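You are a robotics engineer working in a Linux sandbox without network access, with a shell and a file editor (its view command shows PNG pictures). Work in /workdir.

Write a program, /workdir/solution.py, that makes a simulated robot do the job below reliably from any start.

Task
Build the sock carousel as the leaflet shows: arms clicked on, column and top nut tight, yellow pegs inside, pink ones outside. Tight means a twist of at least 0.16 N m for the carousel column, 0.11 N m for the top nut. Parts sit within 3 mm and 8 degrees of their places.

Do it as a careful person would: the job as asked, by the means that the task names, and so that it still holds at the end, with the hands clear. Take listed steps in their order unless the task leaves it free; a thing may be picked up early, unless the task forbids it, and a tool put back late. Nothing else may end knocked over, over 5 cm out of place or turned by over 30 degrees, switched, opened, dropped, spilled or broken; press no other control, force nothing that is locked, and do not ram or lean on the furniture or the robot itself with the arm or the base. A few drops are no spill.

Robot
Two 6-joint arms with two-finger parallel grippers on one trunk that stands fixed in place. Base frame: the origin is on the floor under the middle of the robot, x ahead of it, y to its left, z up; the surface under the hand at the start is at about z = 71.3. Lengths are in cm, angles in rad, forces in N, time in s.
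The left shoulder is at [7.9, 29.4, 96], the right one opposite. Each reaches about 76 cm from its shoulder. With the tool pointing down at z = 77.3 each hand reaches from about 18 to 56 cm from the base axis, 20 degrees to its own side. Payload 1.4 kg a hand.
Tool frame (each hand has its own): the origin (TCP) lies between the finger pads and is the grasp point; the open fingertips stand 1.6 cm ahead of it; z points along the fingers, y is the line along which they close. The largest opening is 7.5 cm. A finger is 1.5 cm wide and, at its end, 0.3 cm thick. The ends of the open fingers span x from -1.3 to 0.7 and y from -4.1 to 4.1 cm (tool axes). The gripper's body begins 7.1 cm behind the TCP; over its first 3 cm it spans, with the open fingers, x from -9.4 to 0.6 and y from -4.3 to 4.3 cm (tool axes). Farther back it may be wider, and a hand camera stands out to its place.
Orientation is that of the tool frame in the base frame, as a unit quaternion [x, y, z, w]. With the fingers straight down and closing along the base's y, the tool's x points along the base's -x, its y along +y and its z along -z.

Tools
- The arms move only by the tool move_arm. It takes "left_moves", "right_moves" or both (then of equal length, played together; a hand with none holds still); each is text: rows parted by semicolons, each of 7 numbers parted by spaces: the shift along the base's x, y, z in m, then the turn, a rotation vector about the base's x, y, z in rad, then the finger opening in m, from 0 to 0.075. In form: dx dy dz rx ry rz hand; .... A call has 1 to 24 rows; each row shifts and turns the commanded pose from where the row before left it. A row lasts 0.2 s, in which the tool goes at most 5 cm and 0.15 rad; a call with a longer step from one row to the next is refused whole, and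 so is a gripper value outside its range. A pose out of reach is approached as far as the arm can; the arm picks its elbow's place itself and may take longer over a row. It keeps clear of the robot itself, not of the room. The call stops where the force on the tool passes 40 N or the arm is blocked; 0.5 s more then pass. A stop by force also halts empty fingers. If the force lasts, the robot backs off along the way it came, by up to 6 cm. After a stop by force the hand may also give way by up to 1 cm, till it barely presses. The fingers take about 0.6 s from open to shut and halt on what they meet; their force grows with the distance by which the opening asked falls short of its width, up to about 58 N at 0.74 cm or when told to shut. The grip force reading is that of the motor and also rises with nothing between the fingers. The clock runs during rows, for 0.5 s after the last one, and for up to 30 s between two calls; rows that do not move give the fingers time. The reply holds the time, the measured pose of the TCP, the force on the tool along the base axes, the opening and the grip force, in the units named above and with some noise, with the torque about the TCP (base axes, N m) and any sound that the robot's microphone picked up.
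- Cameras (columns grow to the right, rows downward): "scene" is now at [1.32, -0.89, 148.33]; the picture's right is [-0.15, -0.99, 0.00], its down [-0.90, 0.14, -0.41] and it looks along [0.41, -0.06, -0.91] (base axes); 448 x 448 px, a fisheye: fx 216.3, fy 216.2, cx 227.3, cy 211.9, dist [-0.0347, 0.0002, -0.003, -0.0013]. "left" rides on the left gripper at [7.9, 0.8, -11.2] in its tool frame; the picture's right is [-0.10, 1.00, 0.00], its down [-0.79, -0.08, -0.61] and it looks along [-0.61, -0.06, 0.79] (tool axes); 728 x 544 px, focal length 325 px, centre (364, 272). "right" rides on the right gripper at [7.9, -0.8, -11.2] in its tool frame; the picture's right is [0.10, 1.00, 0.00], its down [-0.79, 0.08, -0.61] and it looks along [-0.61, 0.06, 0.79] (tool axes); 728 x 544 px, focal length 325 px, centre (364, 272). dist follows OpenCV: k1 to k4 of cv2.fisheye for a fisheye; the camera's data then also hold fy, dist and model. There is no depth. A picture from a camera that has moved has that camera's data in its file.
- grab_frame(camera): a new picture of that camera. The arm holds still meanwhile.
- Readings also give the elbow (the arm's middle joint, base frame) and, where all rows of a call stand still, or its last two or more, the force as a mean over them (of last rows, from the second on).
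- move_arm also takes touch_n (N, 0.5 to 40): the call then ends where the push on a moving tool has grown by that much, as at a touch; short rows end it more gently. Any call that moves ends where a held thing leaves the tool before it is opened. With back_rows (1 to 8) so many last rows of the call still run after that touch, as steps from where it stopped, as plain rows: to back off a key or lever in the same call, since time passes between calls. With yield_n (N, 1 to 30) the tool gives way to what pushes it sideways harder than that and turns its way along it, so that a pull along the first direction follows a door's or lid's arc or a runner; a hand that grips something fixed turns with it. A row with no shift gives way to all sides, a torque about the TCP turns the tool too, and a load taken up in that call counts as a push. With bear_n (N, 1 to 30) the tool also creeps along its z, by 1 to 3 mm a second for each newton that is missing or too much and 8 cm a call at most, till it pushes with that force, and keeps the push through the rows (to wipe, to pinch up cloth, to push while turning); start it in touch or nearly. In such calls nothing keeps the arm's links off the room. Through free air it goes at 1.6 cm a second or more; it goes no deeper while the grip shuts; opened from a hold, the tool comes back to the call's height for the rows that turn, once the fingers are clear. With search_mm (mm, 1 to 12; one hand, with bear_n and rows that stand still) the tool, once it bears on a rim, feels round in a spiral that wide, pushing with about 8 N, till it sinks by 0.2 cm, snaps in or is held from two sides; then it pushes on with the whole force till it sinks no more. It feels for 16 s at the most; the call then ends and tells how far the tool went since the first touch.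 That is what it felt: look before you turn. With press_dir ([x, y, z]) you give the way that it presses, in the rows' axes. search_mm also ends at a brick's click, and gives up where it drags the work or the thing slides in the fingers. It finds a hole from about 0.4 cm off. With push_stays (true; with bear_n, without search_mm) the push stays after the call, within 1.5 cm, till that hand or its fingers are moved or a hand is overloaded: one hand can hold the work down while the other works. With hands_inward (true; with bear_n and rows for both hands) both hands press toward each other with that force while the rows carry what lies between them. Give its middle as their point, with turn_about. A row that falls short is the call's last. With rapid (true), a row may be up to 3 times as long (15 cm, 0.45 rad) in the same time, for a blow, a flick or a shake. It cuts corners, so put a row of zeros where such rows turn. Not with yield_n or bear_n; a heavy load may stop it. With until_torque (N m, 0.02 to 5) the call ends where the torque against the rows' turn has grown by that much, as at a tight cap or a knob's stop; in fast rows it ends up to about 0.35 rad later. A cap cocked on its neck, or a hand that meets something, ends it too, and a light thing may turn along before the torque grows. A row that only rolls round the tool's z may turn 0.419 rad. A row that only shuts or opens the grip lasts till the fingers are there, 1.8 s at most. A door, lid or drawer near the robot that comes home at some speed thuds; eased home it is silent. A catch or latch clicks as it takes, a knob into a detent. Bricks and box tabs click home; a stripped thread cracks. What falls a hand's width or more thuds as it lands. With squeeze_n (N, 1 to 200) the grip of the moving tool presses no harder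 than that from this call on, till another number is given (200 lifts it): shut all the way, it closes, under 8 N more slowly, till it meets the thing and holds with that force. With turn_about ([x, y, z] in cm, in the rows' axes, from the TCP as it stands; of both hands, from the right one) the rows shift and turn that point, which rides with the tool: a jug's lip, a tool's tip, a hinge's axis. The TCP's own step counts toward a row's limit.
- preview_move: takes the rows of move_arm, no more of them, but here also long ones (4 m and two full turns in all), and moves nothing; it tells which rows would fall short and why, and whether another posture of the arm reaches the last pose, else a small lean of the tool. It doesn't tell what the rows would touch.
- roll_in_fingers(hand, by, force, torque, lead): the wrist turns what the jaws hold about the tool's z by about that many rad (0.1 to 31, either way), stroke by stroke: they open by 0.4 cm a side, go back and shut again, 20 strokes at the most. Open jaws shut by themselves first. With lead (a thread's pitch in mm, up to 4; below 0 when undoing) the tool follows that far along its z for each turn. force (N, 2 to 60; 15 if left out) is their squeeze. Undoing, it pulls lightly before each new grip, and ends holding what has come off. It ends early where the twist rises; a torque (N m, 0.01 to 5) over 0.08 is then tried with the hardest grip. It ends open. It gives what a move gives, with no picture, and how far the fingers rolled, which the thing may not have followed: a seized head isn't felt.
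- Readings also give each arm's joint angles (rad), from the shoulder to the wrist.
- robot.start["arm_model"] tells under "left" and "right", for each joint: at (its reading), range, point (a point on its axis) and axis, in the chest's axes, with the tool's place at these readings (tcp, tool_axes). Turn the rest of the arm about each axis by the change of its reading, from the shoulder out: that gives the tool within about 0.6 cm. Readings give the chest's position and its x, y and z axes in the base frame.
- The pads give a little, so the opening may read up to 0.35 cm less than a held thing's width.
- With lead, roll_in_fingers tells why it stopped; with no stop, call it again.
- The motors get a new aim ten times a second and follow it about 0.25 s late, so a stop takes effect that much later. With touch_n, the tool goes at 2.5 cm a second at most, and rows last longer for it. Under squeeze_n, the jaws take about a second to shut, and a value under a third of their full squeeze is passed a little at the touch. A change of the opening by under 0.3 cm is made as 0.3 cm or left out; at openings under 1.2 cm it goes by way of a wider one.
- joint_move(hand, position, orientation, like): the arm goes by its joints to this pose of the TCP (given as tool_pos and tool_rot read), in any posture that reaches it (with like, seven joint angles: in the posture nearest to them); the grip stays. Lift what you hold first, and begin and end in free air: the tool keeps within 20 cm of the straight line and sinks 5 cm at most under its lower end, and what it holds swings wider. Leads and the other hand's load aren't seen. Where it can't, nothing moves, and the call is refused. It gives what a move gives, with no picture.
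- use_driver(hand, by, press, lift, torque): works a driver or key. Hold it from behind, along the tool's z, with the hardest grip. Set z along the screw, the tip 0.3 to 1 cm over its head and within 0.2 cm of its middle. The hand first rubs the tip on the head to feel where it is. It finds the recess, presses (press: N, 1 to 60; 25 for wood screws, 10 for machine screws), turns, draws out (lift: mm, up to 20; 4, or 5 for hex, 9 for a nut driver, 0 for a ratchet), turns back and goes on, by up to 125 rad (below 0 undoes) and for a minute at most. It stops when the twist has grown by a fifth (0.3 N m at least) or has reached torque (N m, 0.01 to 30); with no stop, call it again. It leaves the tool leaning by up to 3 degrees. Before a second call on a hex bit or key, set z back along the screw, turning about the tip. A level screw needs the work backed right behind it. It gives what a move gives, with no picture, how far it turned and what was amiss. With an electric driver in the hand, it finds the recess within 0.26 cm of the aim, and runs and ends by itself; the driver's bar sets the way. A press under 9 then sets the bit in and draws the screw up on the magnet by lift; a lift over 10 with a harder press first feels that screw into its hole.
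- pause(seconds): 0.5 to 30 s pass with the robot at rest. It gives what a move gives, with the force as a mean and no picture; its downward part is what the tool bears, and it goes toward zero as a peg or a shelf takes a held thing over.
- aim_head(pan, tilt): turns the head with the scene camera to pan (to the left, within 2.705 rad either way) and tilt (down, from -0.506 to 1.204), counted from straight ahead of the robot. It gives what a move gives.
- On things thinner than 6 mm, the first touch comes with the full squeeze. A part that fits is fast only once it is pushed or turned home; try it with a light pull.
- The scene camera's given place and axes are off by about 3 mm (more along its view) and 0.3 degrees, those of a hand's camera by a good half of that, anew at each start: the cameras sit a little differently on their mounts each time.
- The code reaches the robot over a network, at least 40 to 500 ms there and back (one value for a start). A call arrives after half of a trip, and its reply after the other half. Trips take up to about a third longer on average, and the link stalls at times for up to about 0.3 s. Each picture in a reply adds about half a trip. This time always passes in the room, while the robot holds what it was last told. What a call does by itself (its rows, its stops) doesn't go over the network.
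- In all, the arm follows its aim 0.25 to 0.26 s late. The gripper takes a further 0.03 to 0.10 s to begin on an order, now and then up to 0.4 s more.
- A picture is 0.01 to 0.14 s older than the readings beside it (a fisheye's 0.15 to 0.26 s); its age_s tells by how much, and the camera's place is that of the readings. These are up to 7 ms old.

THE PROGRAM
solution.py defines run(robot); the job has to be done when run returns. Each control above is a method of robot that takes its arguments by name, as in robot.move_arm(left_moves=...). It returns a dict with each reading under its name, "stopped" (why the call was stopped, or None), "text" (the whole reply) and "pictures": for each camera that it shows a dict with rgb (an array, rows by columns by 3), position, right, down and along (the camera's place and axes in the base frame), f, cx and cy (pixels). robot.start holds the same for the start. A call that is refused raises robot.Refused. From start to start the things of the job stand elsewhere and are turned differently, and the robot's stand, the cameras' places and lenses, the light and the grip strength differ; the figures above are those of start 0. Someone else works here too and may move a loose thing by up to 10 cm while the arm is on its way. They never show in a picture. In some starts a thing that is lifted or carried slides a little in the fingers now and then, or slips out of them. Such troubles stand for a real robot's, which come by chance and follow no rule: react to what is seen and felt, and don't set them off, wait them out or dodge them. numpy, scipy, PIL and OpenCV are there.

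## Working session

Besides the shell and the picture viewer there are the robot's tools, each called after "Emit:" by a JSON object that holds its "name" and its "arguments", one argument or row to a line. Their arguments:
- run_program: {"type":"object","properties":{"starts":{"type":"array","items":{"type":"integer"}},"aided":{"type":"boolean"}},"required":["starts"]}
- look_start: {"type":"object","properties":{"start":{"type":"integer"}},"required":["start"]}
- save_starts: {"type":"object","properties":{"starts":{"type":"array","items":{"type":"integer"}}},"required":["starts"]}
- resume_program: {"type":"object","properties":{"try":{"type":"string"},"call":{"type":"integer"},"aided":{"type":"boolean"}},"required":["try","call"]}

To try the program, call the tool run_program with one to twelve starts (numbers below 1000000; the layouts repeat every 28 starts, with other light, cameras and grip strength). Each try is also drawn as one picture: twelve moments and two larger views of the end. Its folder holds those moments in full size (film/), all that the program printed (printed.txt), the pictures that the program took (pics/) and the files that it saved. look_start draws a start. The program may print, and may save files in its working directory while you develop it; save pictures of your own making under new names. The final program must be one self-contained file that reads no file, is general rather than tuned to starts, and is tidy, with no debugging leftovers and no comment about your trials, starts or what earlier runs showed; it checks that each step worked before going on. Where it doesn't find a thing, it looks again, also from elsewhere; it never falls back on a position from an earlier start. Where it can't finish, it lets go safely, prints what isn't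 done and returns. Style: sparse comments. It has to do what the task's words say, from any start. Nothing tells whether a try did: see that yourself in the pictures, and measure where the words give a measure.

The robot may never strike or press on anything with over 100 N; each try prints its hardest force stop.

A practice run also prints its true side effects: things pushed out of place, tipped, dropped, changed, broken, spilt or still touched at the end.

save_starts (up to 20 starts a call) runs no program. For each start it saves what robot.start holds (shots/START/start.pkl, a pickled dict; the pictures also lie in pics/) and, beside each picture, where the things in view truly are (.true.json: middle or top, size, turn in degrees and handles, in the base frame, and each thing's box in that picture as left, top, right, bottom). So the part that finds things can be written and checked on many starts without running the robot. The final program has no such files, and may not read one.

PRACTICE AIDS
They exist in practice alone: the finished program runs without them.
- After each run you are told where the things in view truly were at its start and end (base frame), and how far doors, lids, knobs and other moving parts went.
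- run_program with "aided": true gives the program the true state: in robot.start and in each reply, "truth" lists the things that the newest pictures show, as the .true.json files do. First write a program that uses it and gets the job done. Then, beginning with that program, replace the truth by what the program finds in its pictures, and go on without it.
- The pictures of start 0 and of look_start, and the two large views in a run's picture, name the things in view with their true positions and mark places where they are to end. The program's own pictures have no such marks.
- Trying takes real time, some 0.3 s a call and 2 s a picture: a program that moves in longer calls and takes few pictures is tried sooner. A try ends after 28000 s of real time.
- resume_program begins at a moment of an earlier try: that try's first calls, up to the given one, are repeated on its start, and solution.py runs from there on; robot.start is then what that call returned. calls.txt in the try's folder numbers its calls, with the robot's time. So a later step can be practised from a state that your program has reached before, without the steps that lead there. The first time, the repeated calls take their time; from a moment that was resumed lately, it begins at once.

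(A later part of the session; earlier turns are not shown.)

View /workdir/dev/a.png

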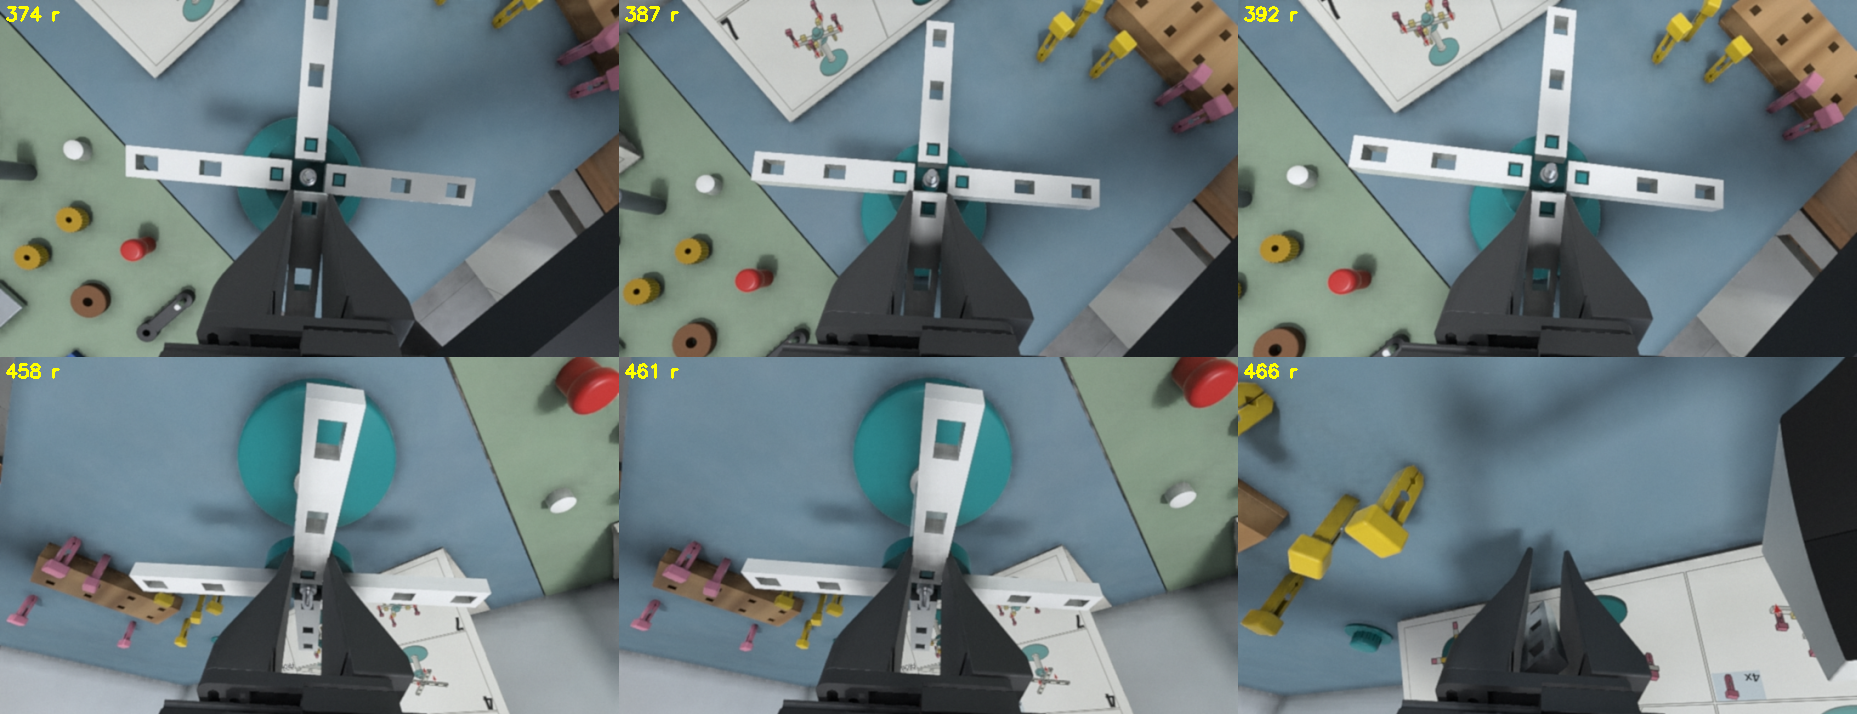

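```bash
cd /workdir && wc -l dev/src/*.py && cat dev/src/h_build.py | sed -n 1,420p
```

```text
   106 dev/src/a_geom.py
   188 dev/src/b_shapes.py
   470 dev/src/c_vision.py
   324 dev/src/d_arm.py
   260 dev/src/e_space.py
   236 dev/src/f_hand.py
   367 dev/src/g_job.py
   904 dev/src/h_build.py
  2855 total


# ---------------------------------------------------------------- the carousel

HUB_SEAT, NUT_SEAT = FOOT_TOP + COLLAR_TOP, FOOT_TOP + SPINDLE_TOP
ARM_SLOTS = about(Z, yaws(4, 2 * PI)) @ pose([PIN_RADIUS - PIN_HOLE, 0, HUB_TOP])
SAG = 0.065


@dataclass
class Fitting:
    """slots: where the parts of a kind belong, on the foot or on the hub. lip: the part's point that leads in.
    entry: its way from the first touch to the seat. weights: how much each miss counts then. rest: where it is let go."""
    slots: np.ndarray
    lip: tuple
    entry: float
    weights: np.ndarray
    rest: float = 0.0

    @property
    def hover(self):
        return self.entry - self.rest + 1.8


def tolerating(*slack, on_pin=False):
    """A pin that is pushed sideways turns with the hub, so such a miss also counts as a turn."""
    weights = np.diag(1 / np.array(slack))
    weights[5, 1] = -on_pin * weights[5, 5] / PIN_RADIUS
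    return weights


ROUND = tolerating(0.08, 0.08, 0.3, 0.04, 0.04, 1)
SQUARE = tolerating(0.07, 0.3, 0.15, 0.05, 0.05, 0.025, on_pin=True)
FITTINGS = {COLUMN: Fitting(pose([FOOT_TOP * Z]), (0, 0, 0), STUD_TOP - FOOT_TOP, ROUND, 0.4),
            HUB: Fitting(pose([HUB_SEAT * Z]), (0, 0, 0), COLUMN_TOP - COLLAR_TOP, ROUND),
            ARM: Fitting(ARM_SLOTS, (PIN_HOLE, 0, 0), PIN_TOP - HUB_TOP,
                         tolerating(0.055, 0.07, 0.3, 0.04, 0.04, 0.045, on_pin=True)),
            NUT: Fitting(pose([NUT_SEAT * Z]), (0, 0, 0), COLUMN_TOP - SPINDLE_TOP, ROUND, 0.6),
            **{kind: Fitting(ARM_SLOTS @ pose([PEG_HOLES[colour], 0, ARM_TOP - PEG_NECK]), (0, 0, 0), PEG_NECK,
                             tolerating(0.15, 0.04, 0.3, 0.05, 0.06, 0.06)) for colour, kind in PEGS.items()}}
ON_HUB = (ARM, *PEGS.values())


def find_arm(picture, guess, hole):
    """Fits an arm of the carousel that may lie a good way from guess."""
    def best(frames, count):
        return sorted(frames, key=lambda frame: -agreement(picture, ARM.shape, frame, 3))[:count]
    trials = best([guess @ pose([hole, 0.16 * across, 0], 0.04 * turn * Z) @ pose(-hole * X)
                   for across, turn in product(range(-5, 6), range(-3, 4))], 3)
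    trials = [best(trial @ pose(np.outer(np.linspace(-1, 1, 13), X)), 1)[0] for trial in trials]
    prior = stiffness([0.15] * 3 + [0.025] * 3)
    return max((fit([picture], ARM.shape, trial, prior, reaches=(4, 3, 2, 2)) for trial in trials + [guess]),
               key=lambda result: result.met)


class Carousel:
    """What has been built. filled lists kinds with their slots' numbers. The hub spins and rocks on its spindle, and
    each arm keeps the skew with which it has clicked on. The newest part stands proud until it is screwed down."""

    def __init__(self, place):
        self.frame, self.filled, self.unchecked = pose([*place[:2], TABLE]), [], []
        self.spun, self.skews, self.lost = np.eye(4), np.zeros(4), False
        self.update()

    def update(self, proud=0.0):
        self.stem, self.rotor = Shape().add(FOOT.shape, UPRIGHT), Shape().add(DISC, UPRIGHT).add(PINS, UPRIGHT)
        self.proud = proud
        for kind, index in self.filled:
            if kind in (COLUMN, ARM, NUT):
                seat = shifted(self.seat(kind, index), proud * (kind is self.filled[-1][0]) * Z)
                (self.rotor if kind is ARM else self.stem).add(kind.shape, seat)

    def add(self, kind, index):
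        self.filled.append((kind, index))
        self.unchecked.append((kind, index))
        self.update(FITTINGS[kind].rest)

    def remove(self, kind, index):
        self.filled.remove((kind, index))
        self.skews[index] *= kind is not ARM
        self.update()

    def count(self, kind):
        return (kind is FOOT) + sum(other is kind for other, _ in self.filled)

    @property
    def hub(self):
        return self.frame @ pose(HUB_SEAT * Z) @ self.spun

    def seat(self, kind, index):
        pin = ARM_SLOTS[index] @ pose(PIN_HOLE * X)
        return pin @ about(Z, self.skews[index] * (kind in ON_HUB)) @ inverse(pin) @ FITTINGS[kind].slots[index]

    def slot(self, kind, index):
        return (self.hub if kind in ON_HUB else self.frame) @ self.seat(kind, index)

    def pegs(self):
        return [(kind.shape, self.slot(kind, index)) for kind, index in self.filled if kind in PEGS.values()]

    def pieces(self):
        return [(FOOT.shape, self.frame)] + [(kind.shape, self.slot(kind, index)) for kind, index in self.filled]

    def bodies(self):
        return [(self.stem, self.frame)] + [(self.rotor, self.hub)] * self.count(HUB) + self.pegs()

    def rockings(self):
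        """The hub as it was, level, and sagging to its heavy side."""
        level = about(Z, heading(self.spun[:3, 0]))
        heavy = sum((ARM_SLOTS[index, :3, 0] for kind, index in self.filled if kind is ARM), np.zeros(3))
        sagging = level @ pose(1.6 * SAG * Z, SAG * np.cross(Z, unit(heavy)))
        return [self.spun, level] + [sagging] * bool(length(heavy) > 0.5) if self.count(ARM) else [level]

    def fit_stem(self, picture, shape, frame):
        prior = stiffness([0.4, 0.4, 0.12, 0.006, 0.006, 0.01])
        others = [(other, frame @ inverse(self.frame) @ place) for other, place in self.bodies()[1:]]
        return fit([picture.covered(others, 0.15)], shape, frame, prior, reaches=(8, 6, 4, 3, 2, 2))

    def fit_rotor(self, picture, foot, turn, slack):
        seat, scene = foot @ pose(HUB_SEAT * Z), picture.covered([(self.stem, foot)], -0.02)
        turns = np.arange(-int(turn / 0.025), int(turn / 0.025) + 1) * 0.025
        trials = [(agreement(scene, self.rotor, seat @ about(Z, angle) @ rocking, 3) - 0.05 * min(abs(angle), 0.5),
                   seat @ about(Z, angle) @ rocking) for rocking in self.rockings()[:3 if turn else 1] for angle in turns]
        scene = scene.covered([(shape, seat @ self.spun @ inverse(self.hub) @ frame) for shape, frame in self.pegs()]
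                              * (turn < 0.3), 0.1)
        prior = stiffness([slack, slack, 0.1, *[0.03 if self.count(ARM) else 0.003] * 2, 0.04 if turn else 0.012])

        def fit_from(frame):
            centre = shifted(frame, (seat - frame)[:3, 3])
            return fit([scene], self.rotor, frame, prior, centre, (8, 6) * (slack > 0.1) + (4, 3, 2, 2))
        best = max((fit_from(frame) for _, frame in sorted(trials, key=lambda trial: -trial[0])[:4]), key=lambda one: one.met)
        if best.met > 0.8 and turn < 1 or self.count(ARM) in (0, ARM.count):
            return best
        # a quarter turn off, most arms still match
        return max([best] + [fit_from(best.frame @ about(Z, angle)) for angle in yaws(4, 2 * PI)[1:]],
                   key=lambda one: (one.met - 0.4) * one.count - 20 * abs(gap(one.frame, self.hub)[5]))

    def locate(self, picture, turn=0.0):
        """Finds the foot, and the hub, which may have spun by turn; gives the foot's pose as this picture has it."""
        stem, least = self.fit_stem(picture, self.stem, self.frame), 0.5
        if stem.met < least and stem.count > 40:
            shapes, least = [self.stem] + [FOOT.shape] * (not self.count(HUB)), 0.35
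            guesses = [snap(picture, FOOT, self.frame, 3), *hunt(picture.covered(self.bodies()[1:], 0.5), self.stem, self.frame, 1.5)]
            stem = max(stem, *(self.fit_stem(picture, *pair) for pair in product(shapes, guesses)), key=lambda result: result.met)
        found = stem.met >= least and stem.count > 15
        foot = stem.frame if found else self.frame
        LAST[:] = stem, None
        if self.count(HUB):
            feet = [foot] if found else [foot, *shifted(foot, ring(0.8, 0, 6))]
            rotor = max((self.fit_rotor(picture, each, turn, 0.1 if found else 0.5) for each in feet), key=lambda result: result.met)
            whole = self.count(ARM) == ARM.count
            if found and self.count(ARM) and rotor.met < (0.5 if whole else 0.65):
                other = self.fit_rotor(picture, foot, PI / 4 if whole else PI, 0.1)
                rotor = other if other.met > max(rotor.met + 0.15, 0.55) else rotor
            LAST[1] = rotor
            if not found and rotor.met > 0.6:
                foot, found = shifted(foot, (rotor.frame - self.hub)[:3, 3]), True
            if found:
                self.spun = inverse(foot @ pose(HUB_SEAT * Z)) @ rotor.frame
        if not found and stem.count > 40:
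            self.lost = True
            raise Trouble('the carousel is not where it was')
        self.frame = pose([*foot[:2, 3], TABLE])
        return foot

    def seen_slot(self, picture, foot, kind, index):
        """A slot's pose in a picture that has the foot there. A peg's is taken from its own arm."""
        drift = foot @ inverse(self.frame)
        if kind not in PEGS.values():
            return drift @ self.slot(kind, index)
        scene = picture.covered([(self.stem, foot)] + [(shape, drift @ frame) for shape, frame in self.pegs()], 0.1)
        arm = find_arm(scene, drift @ self.slot(ARM, index), PEG_HOLES[kind.colour])
        trace('   arm', arm.met, arm.count, gap(arm.frame, drift @ self.slot(ARM, index)))
        LAST[2:] = [arm]
        if arm.met < 0.4:
            raise Trouble('the arm for the %s is not to be made out' % kind.name)
        return arm.frame @ inverse(self.seat(ARM, index)) @ self.seat(kind, index)

    def sight(self, picture, kind, index, turn=0.0):
        return self.seen_slot(picture, self.locate(picture, turn), kind, index)

    def inspect(self, picture, foot, kind, index):
        """How far above its seat a fitted part stands: inf if it is missing, nan if this picture cannot tell."""
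        try:
            seat, lip = self.seen_slot(picture, foot, kind, index), FITTINGS[kind].lip
        except Trouble:
            return np.nan
        others = [(entry[0].shape, foot @ inverse(self.frame) @ self.slot(*entry)) for entry in self.filled if entry != (kind, index)]
        scene = picture.covered([(FOOT.shape, foot)] + others, -0.02).tinted(kind.colour)
        trials = shifted(seat, np.outer(np.arange(0, FITTINGS[kind].entry, 0.15), Z))
        start = max(trials, key=lambda frame: agreement(scene, kind.shape, frame, 3))
        result = fit([scene], kind.shape, start, stiffness([0.06, 0.06, 0.2, 0.02, 0.02, 0.02]), reaches=(4, 3, 2, 2))
        points = carry(result.frame, 0.8 * cloud(kind.shape, 0.4) + 0.2 * kind.shape.middle)
        shown = scene.shows(points)
        colour = picture.masks[kind.colour][picture.index(points[shown])].sum() / (shown.sum() + 1)
        height = point(result.frame - seat, lip)[2]
        trace('inspect', kind.name, index, height, 'met', result.met, result.count, 'colour', colour, shown.mean())
        if shown.mean() < 0.2 or result.count < 20:
            return np.nan
        return height if result.met > 0.4 and colour > 0.3 else np.inf if colour < 0.3 else np.nan


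LAST = []


# ---------------------------------------------------------------- building

def regard_load(hand, picture):
    """Finds how the part sits in the fingers; it can slide and swivel between the pads."""
    load, pads = hand.load, hand.here @ pose(0.7 * Z)
    shape, scene, last = load.kind.shape, picture.tinted(load.kind.colour), hand.here @ load.seat

    def fit_from(start, centre):
        arm = lever(pads[:3, 3] - centre[:3, 3])
        prior = arm.T @ stiffness([0.2, 0.06, 0.15, 0.02, 0.06, 0.02], pads[:3, :3]) @ arm
        return fit([scene], shape, start, prior, centre, (7, 5, 4, 3, 2, 2))
    result = fit_from(last, hand.here @ load.taken)
    if result.met < 0.7:
        slips = [pads @ pose([0.3 * x, 0, 0.3 * z], 0.1 * turn * Y) @ inverse(pads) @ last
                 for x, z, turn in product(range(-3, 4), repeat=3)]
        slips.sort(key=lambda frame: -agreement(scene, shape, frame, 4))
        other = max((fit_from(slip, slip) for slip in slips[:5]), key=lambda option: option.met)
        if other.met > result.met + 0.1:
            result, load.taken = other, inverse(hand.here) @ other.frame
    load.seat = inverse(hand.here) @ result.frame
    trace('   held', result.met, result.count, load.seat[:3, 3])
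    return result.met


def skew_of(arm, slot):
    """How far an arm on its pin is turned from straight out, by the hub's turn and by where the hub's middle lies."""
    middle = point(inverse(arm) @ slot, (PIN_HOLE - PIN_RADIUS) * X)
    return (gap(arm, slot)[5] + middle[1] / PIN_RADIUS) / 2


class Hunch:
    """Guesses at how far a slot truly lies from where it is seen. A picture tells least along its line of sight."""
    GRID = np.array(list(product(np.linspace(-3, 3, 25), *[np.linspace(-3, 3, 7)] * 2)))

    def __init__(self, sight, weights):
        self.errors = self.GRID @ [0.2 * sight, 0.045 * X, 0.045 * Y] - 0.05 * sight
        self.odds, self.weights, self.heights = (1 + self.GRID ** 2 / 6).prod(1) ** -3.5, weights, []

    def chance(self, misses):
        return np.exp(-length(misses @ self.weights) ** 2 / 2)

    def best(self):
        fitness = 0.05 + np.exp(-(np.mean(self.heights or [0], 0) / 0.08) ** 2 / 2)
        shares = self.chance(self.errors[:, None] - self.errors) * self.odds * fitness
        return np.average(self.errors, 0, shares[shares.sum(1).argmax()])

    def landed(self, aimed, seen):
        """The load has come down on the rim, or on its bevel; it was aimed, and is seen, this far from the rim's middle."""
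        misses = seen - self.errors
        self.heights.append(misses[:, 2] + 0.1 * self.chance(misses / 2))
        self.odds *= (1 - 0.7 * self.chance(misses)) * (1 - 0.5 * self.chance(aimed - self.errors))


SWEEP = 1.8


@dataclass
class Thread:
    """knob: the height at which the part is turned; twist: the reading at which it is tight, joint friction included."""
    knob: float
    strokes: int
    twist: float


THREADS = {COLUMN: Thread(7.5, 7, 0.42), NUT: Thread(2.2, 12, 0.36)}


# poses from which an arm falls to where it lies: over its end, with its other face up, and off its edge
LEANING = np.array([about(Z, turn) @ pose(-side * ARM_END * X, -side * slope * Y) @ pose([side * ARM_END, 0, ARM_TOP], PI * X)
                    for turn, side, slope in product((0, PI), (-1, 1), (1.1, 1.22))])
TIPPED = pose(1.3 * Z) @ about(X, yaws(4, 2 * PI) + PI / 4) @ pose(-ARM_TOP / 2 * Z)


def fallen(frame):
    flat = max(frame @ inverse(np.vstack([LEANING[:4], TIPPED])), key=lambda option: option[2, 2])
    return lying_at(ARM, UPRIGHT, heading(flat[:3, 0]), flat[:3, 3])


def cheapest(moves):
    return min((move.cost for move in moves), default=np.inf)


class Builder(Workplace):
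    def confirm(self, picture, part, guess, planned, slack):
        """The motion that takes the part from planned to where this picture has it, near guess. A flat view does not
        tell how a standing peg is turned."""
        kind, corners = part.kind, carry(part.frame, part.kind.shape.corners)
        others = [(other.kind.shape, guess @ inverse(kind.like(part.frame, guess)) @ other.frame)
                  for other in self.map.parts if other is not part]
        others = [(shape, frame) for shape, frame in others + [(CHEST, UPRIGHT), (LEAFLET, self.room.leaflet)] + self.carousel.pieces()
                  if shape.hides(carry(inverse(frame), corners), point(inverse(frame), picture.eye)).any()]
        scene = picture.covered(others, 0.05)
        sighting = judge(scene, kind, guess, 0, 0.2)
        if sighting.fit.met < 0.65:
            sighting = max(sighting, judge(scene, kind, snap(scene, kind, guess, 1.5), 0, 0.2), key=lambda one: one.fit.met)
        seen, inside = coverage(scene, kind, sighting.fit.frame)[:2]
        frame = shifted(sighting.frame, point(sighting.fit.frame - sighting.frame, kind.shape.middle))
        if kind in PEGS.values() and part.upright and unit(picture.eye - part.middle)[2] < 0.4:
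            frame = nudge(frame, gap(kind.like(guess, frame), frame) * [0, 0, 0, 1, 1, 1])
        trace('confirm', kind.name, sighting.fit.met, sighting.fit.count, inside, seen, gap(frame, planned), gap(frame, sighting.frame)[:3])
        if part not in self.map.parts or sighting.fit.met < 0.45 or sighting.fit.met + max(inside, 0.25) < 1.05:
            if part in self.map.parts and others and seen < 0.35 and part.looks > 2:
                return kind.like(guess, planned) @ inverse(planned)
            part.merit *= 0.8 if inside > 0.2 else 0.5
        elif self.map.agrees(replace(part, frame=frame), planned, slack):
            return kind.like(frame, planned) @ inverse(planned)
        else:
            self.map.put(kind, shifted(sighting.frame, (part.rest - sighting.frame)[2, 3] * Z), 0.6, part)
        raise Trouble('the %s is not where it was' % kind.name)

    def approach(self, move, way, opening):
        """Comes to within way of a grip and looks at the part again; gives the motion that mends the plan."""
        hand, part, planned = move.hand, move.part, move.part.frame
        self.travel(hand, hand.joints_for(shifted(move.source @ move.grip.frames[0], way)), opening)
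        picture = self.scan(hand)
        picture.camera, guess = hand.here @ hand.lens(), part.frame
        for seen, relative, _ in picture.view.notes:
            if seen is part:
                guess = shifted(guess, point(picture.camera @ relative - guess, part.kind.shape.middle))
        return self.confirm(picture, part, guess, planned, 1.3)

    def pick(self, move):
        hand, part, grip, width = move.hand, move.part, move.grip.frames[0], move.grip.widths[0]
        planned, tool = part.frame, move.source @ grip
        motion = self.approach(move, -6 * tool[:3, 2], width + 1.9)
        hand.settle(motion @ tool @ pose(-2.4 * Z), 0.3, 3)
        tool = self.confirm(hand.look(), part, motion @ planned, motion @ planned, 0.5) @ motion @ tool
        # this posture is shunned from now on, unless the grip takes
        hand.failures.append(hand.joints_for(move.source @ grip))
        if not hand.slide(tool, 0.8):
            raise Trouble('something is in the way of the %s' % part.kind.name)
        hand.settle(tool, 0.3, 3)
        trace('pick miss', gap(tool, hand.here))
        if length(gap(tool, hand.here)[:3]) > 0.7:
            raise Trouble('the fingers do not get round the %s' % part.kind.name)
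        hand.stay(1, 0, squeeze_n=200)
        self.map.parts.remove(part)
        if part.kind in PEGS.values() and part.upright and move.index is None:
            move = move.settled(hand.width)
        step = gap(inverse(hand.here) @ tool, UPRIGHT) * [1, 0, 1, 0, 1, 0]
        seat = pose(step[:3], step[3:]) @ inverse(move.grip.frames[0])
        hand.load = Load(part.kind, seat, seat, move.grip.widths[0], move)
        hand.check_load()
        hand.failures.pop()
        hand.lift(4)
        hand.check_load()

    def drag(self, move):
        hand, part, handle = move.hand, move.part, move.handle
        tool = self.approach(move, 4 * Z, 0.0) @ move.source @ move.grip.frames[0]
        hand.settle(shifted(tool, 1.3 * Z), 0.25, 3)
        hand.failures.append(hand.joints)
        hand.slide(tool, 0.4, push=0.8 * handle.push)
        start, self.tumbled = hand.here, self.tumbled or part.kind is ARM
        trace('drag from', gap(start, tool), hand.force, near(hand.robot, part.kind.name, part.middle, 8))
        hand.slide(shifted(tool, move.way / handle.share), 0.6, push=handle.push)
        self.map.put(part.kind, shifted(part.frame, handle.share * (hand.here - start)[:3, 3] * (X + Y)), 0.55, part)
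        trace('drag to', gap(hand.here, tool), hand.force, move.way)
        hand.lift(4, 0.8)
        self.scan(hand)
        trace('dragged', near(hand.robot, part.kind.name.split()[-1], part.middle, 12))
        if any(length(other.middle - part.middle) < 0.25 * length(move.way) for other in self.map.of(part.kind)):
            raise Trouble('the %s does not follow the fingertips' % part.kind.name)
        hand.failures.pop()

    def let_go(self, hand, way):
        hand.stay(2, hand.load.width + 1.2)
        hand.load = None
        hand.slide(shifted(hand.here, 1.5 * unit(way)), 0.8)
        hand.slide(shifted(hand.here, way - 1.5 * unit(way)))

    def set_down(self, hand, target):
        """Puts the load on the table, as nearly at target as the way it sits in the fingers allows."""
        load = hand.load

        def best_tool():
            exact, planned = target @ inverse(load.seat), target @ load.move.grip.frames[0]
            tools = nudge(exact, np.outer(np.linspace(0, 1, 8), gap(planned, exact)))
            fits = hand.reaches(tools) & hand.reaches(shifted(tools, 3 * Z))
            chosen = tools[fits.argmax() if fits.any() else -1]
            return shifted(chosen, (carry(exact, load.points)[:, 2].min() - carry(chosen, load.points)[:, 2].min()) * Z)
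        self.travel(hand, hand.joints_for(shifted(best_tool(), 3 * Z)))
        hand.check_load()
        regard_load(hand, hand.look())
        tool = best_tool()
        hand.settle(shifted(tool, 0.7 * Z), 0.15, 3)
        if carry(tool, load.points)[:, 2].min() < TABLE + 1.5:
            hand.land(tool)
        trace('set down', near(hand.robot, load.kind.name.split()[-1], target[:3, 3], 8))
        frame = shifted(target, (hand.here @ load.seat - target)[:3, 3] * (X + Y))
        falls = load.kind is ARM and frame[2, 2] < 0.9 and not ARM.on_edge(frame)
        if load.kind is ARM and self.upturned is not None:
            self.upturned = None if falls else frame[:3, 3]
        self.tumbled |= falls
        self.map.put(load.kind, fallen(frame) if falls else frame, 0.7)
        self.let_go(hand, -6 * hand.here[:3, 2] if falls or hand.here[2, 2] > -0.54 else 5 * Z)
        self.scan(hand)

    def aim_load(self, hand, index, turn, free=True):
        """Looks at the carousel, and at the load while that hangs free; gives the pose of the load's slot."""
        hand.check_load()
        picture, kind = hand.look(), hand.load.kind
        if free and regard_load(hand, picture) < 0.45:
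            raise Trouble('the %s is not held as it should be' % kind.name)
        held = hand.here @ hand.load.seat
        picture.cover(kind.shape, held, 0.1)
        slot = kind.like(self.carousel.sight(picture, kind, index, turn), held)
        debug(hand, picture, held, slot)
        return slot

    def line_up(self, hand, index, offset):
        """Brings the load's lip to just above the rim of its slot, offset from where that is seen; gives this rim."""
        kind, fitting = hand.load.kind, FITTINGS[hand.load.kind]
        for look in range(5):
            rim = shifted(self.aim_load(hand, index, 0.2 * (look == 0)), fitting.entry * Z + offset) @ pose(fitting.lip)
            tip = hand.load.seat @ pose(fitting.lip)
```

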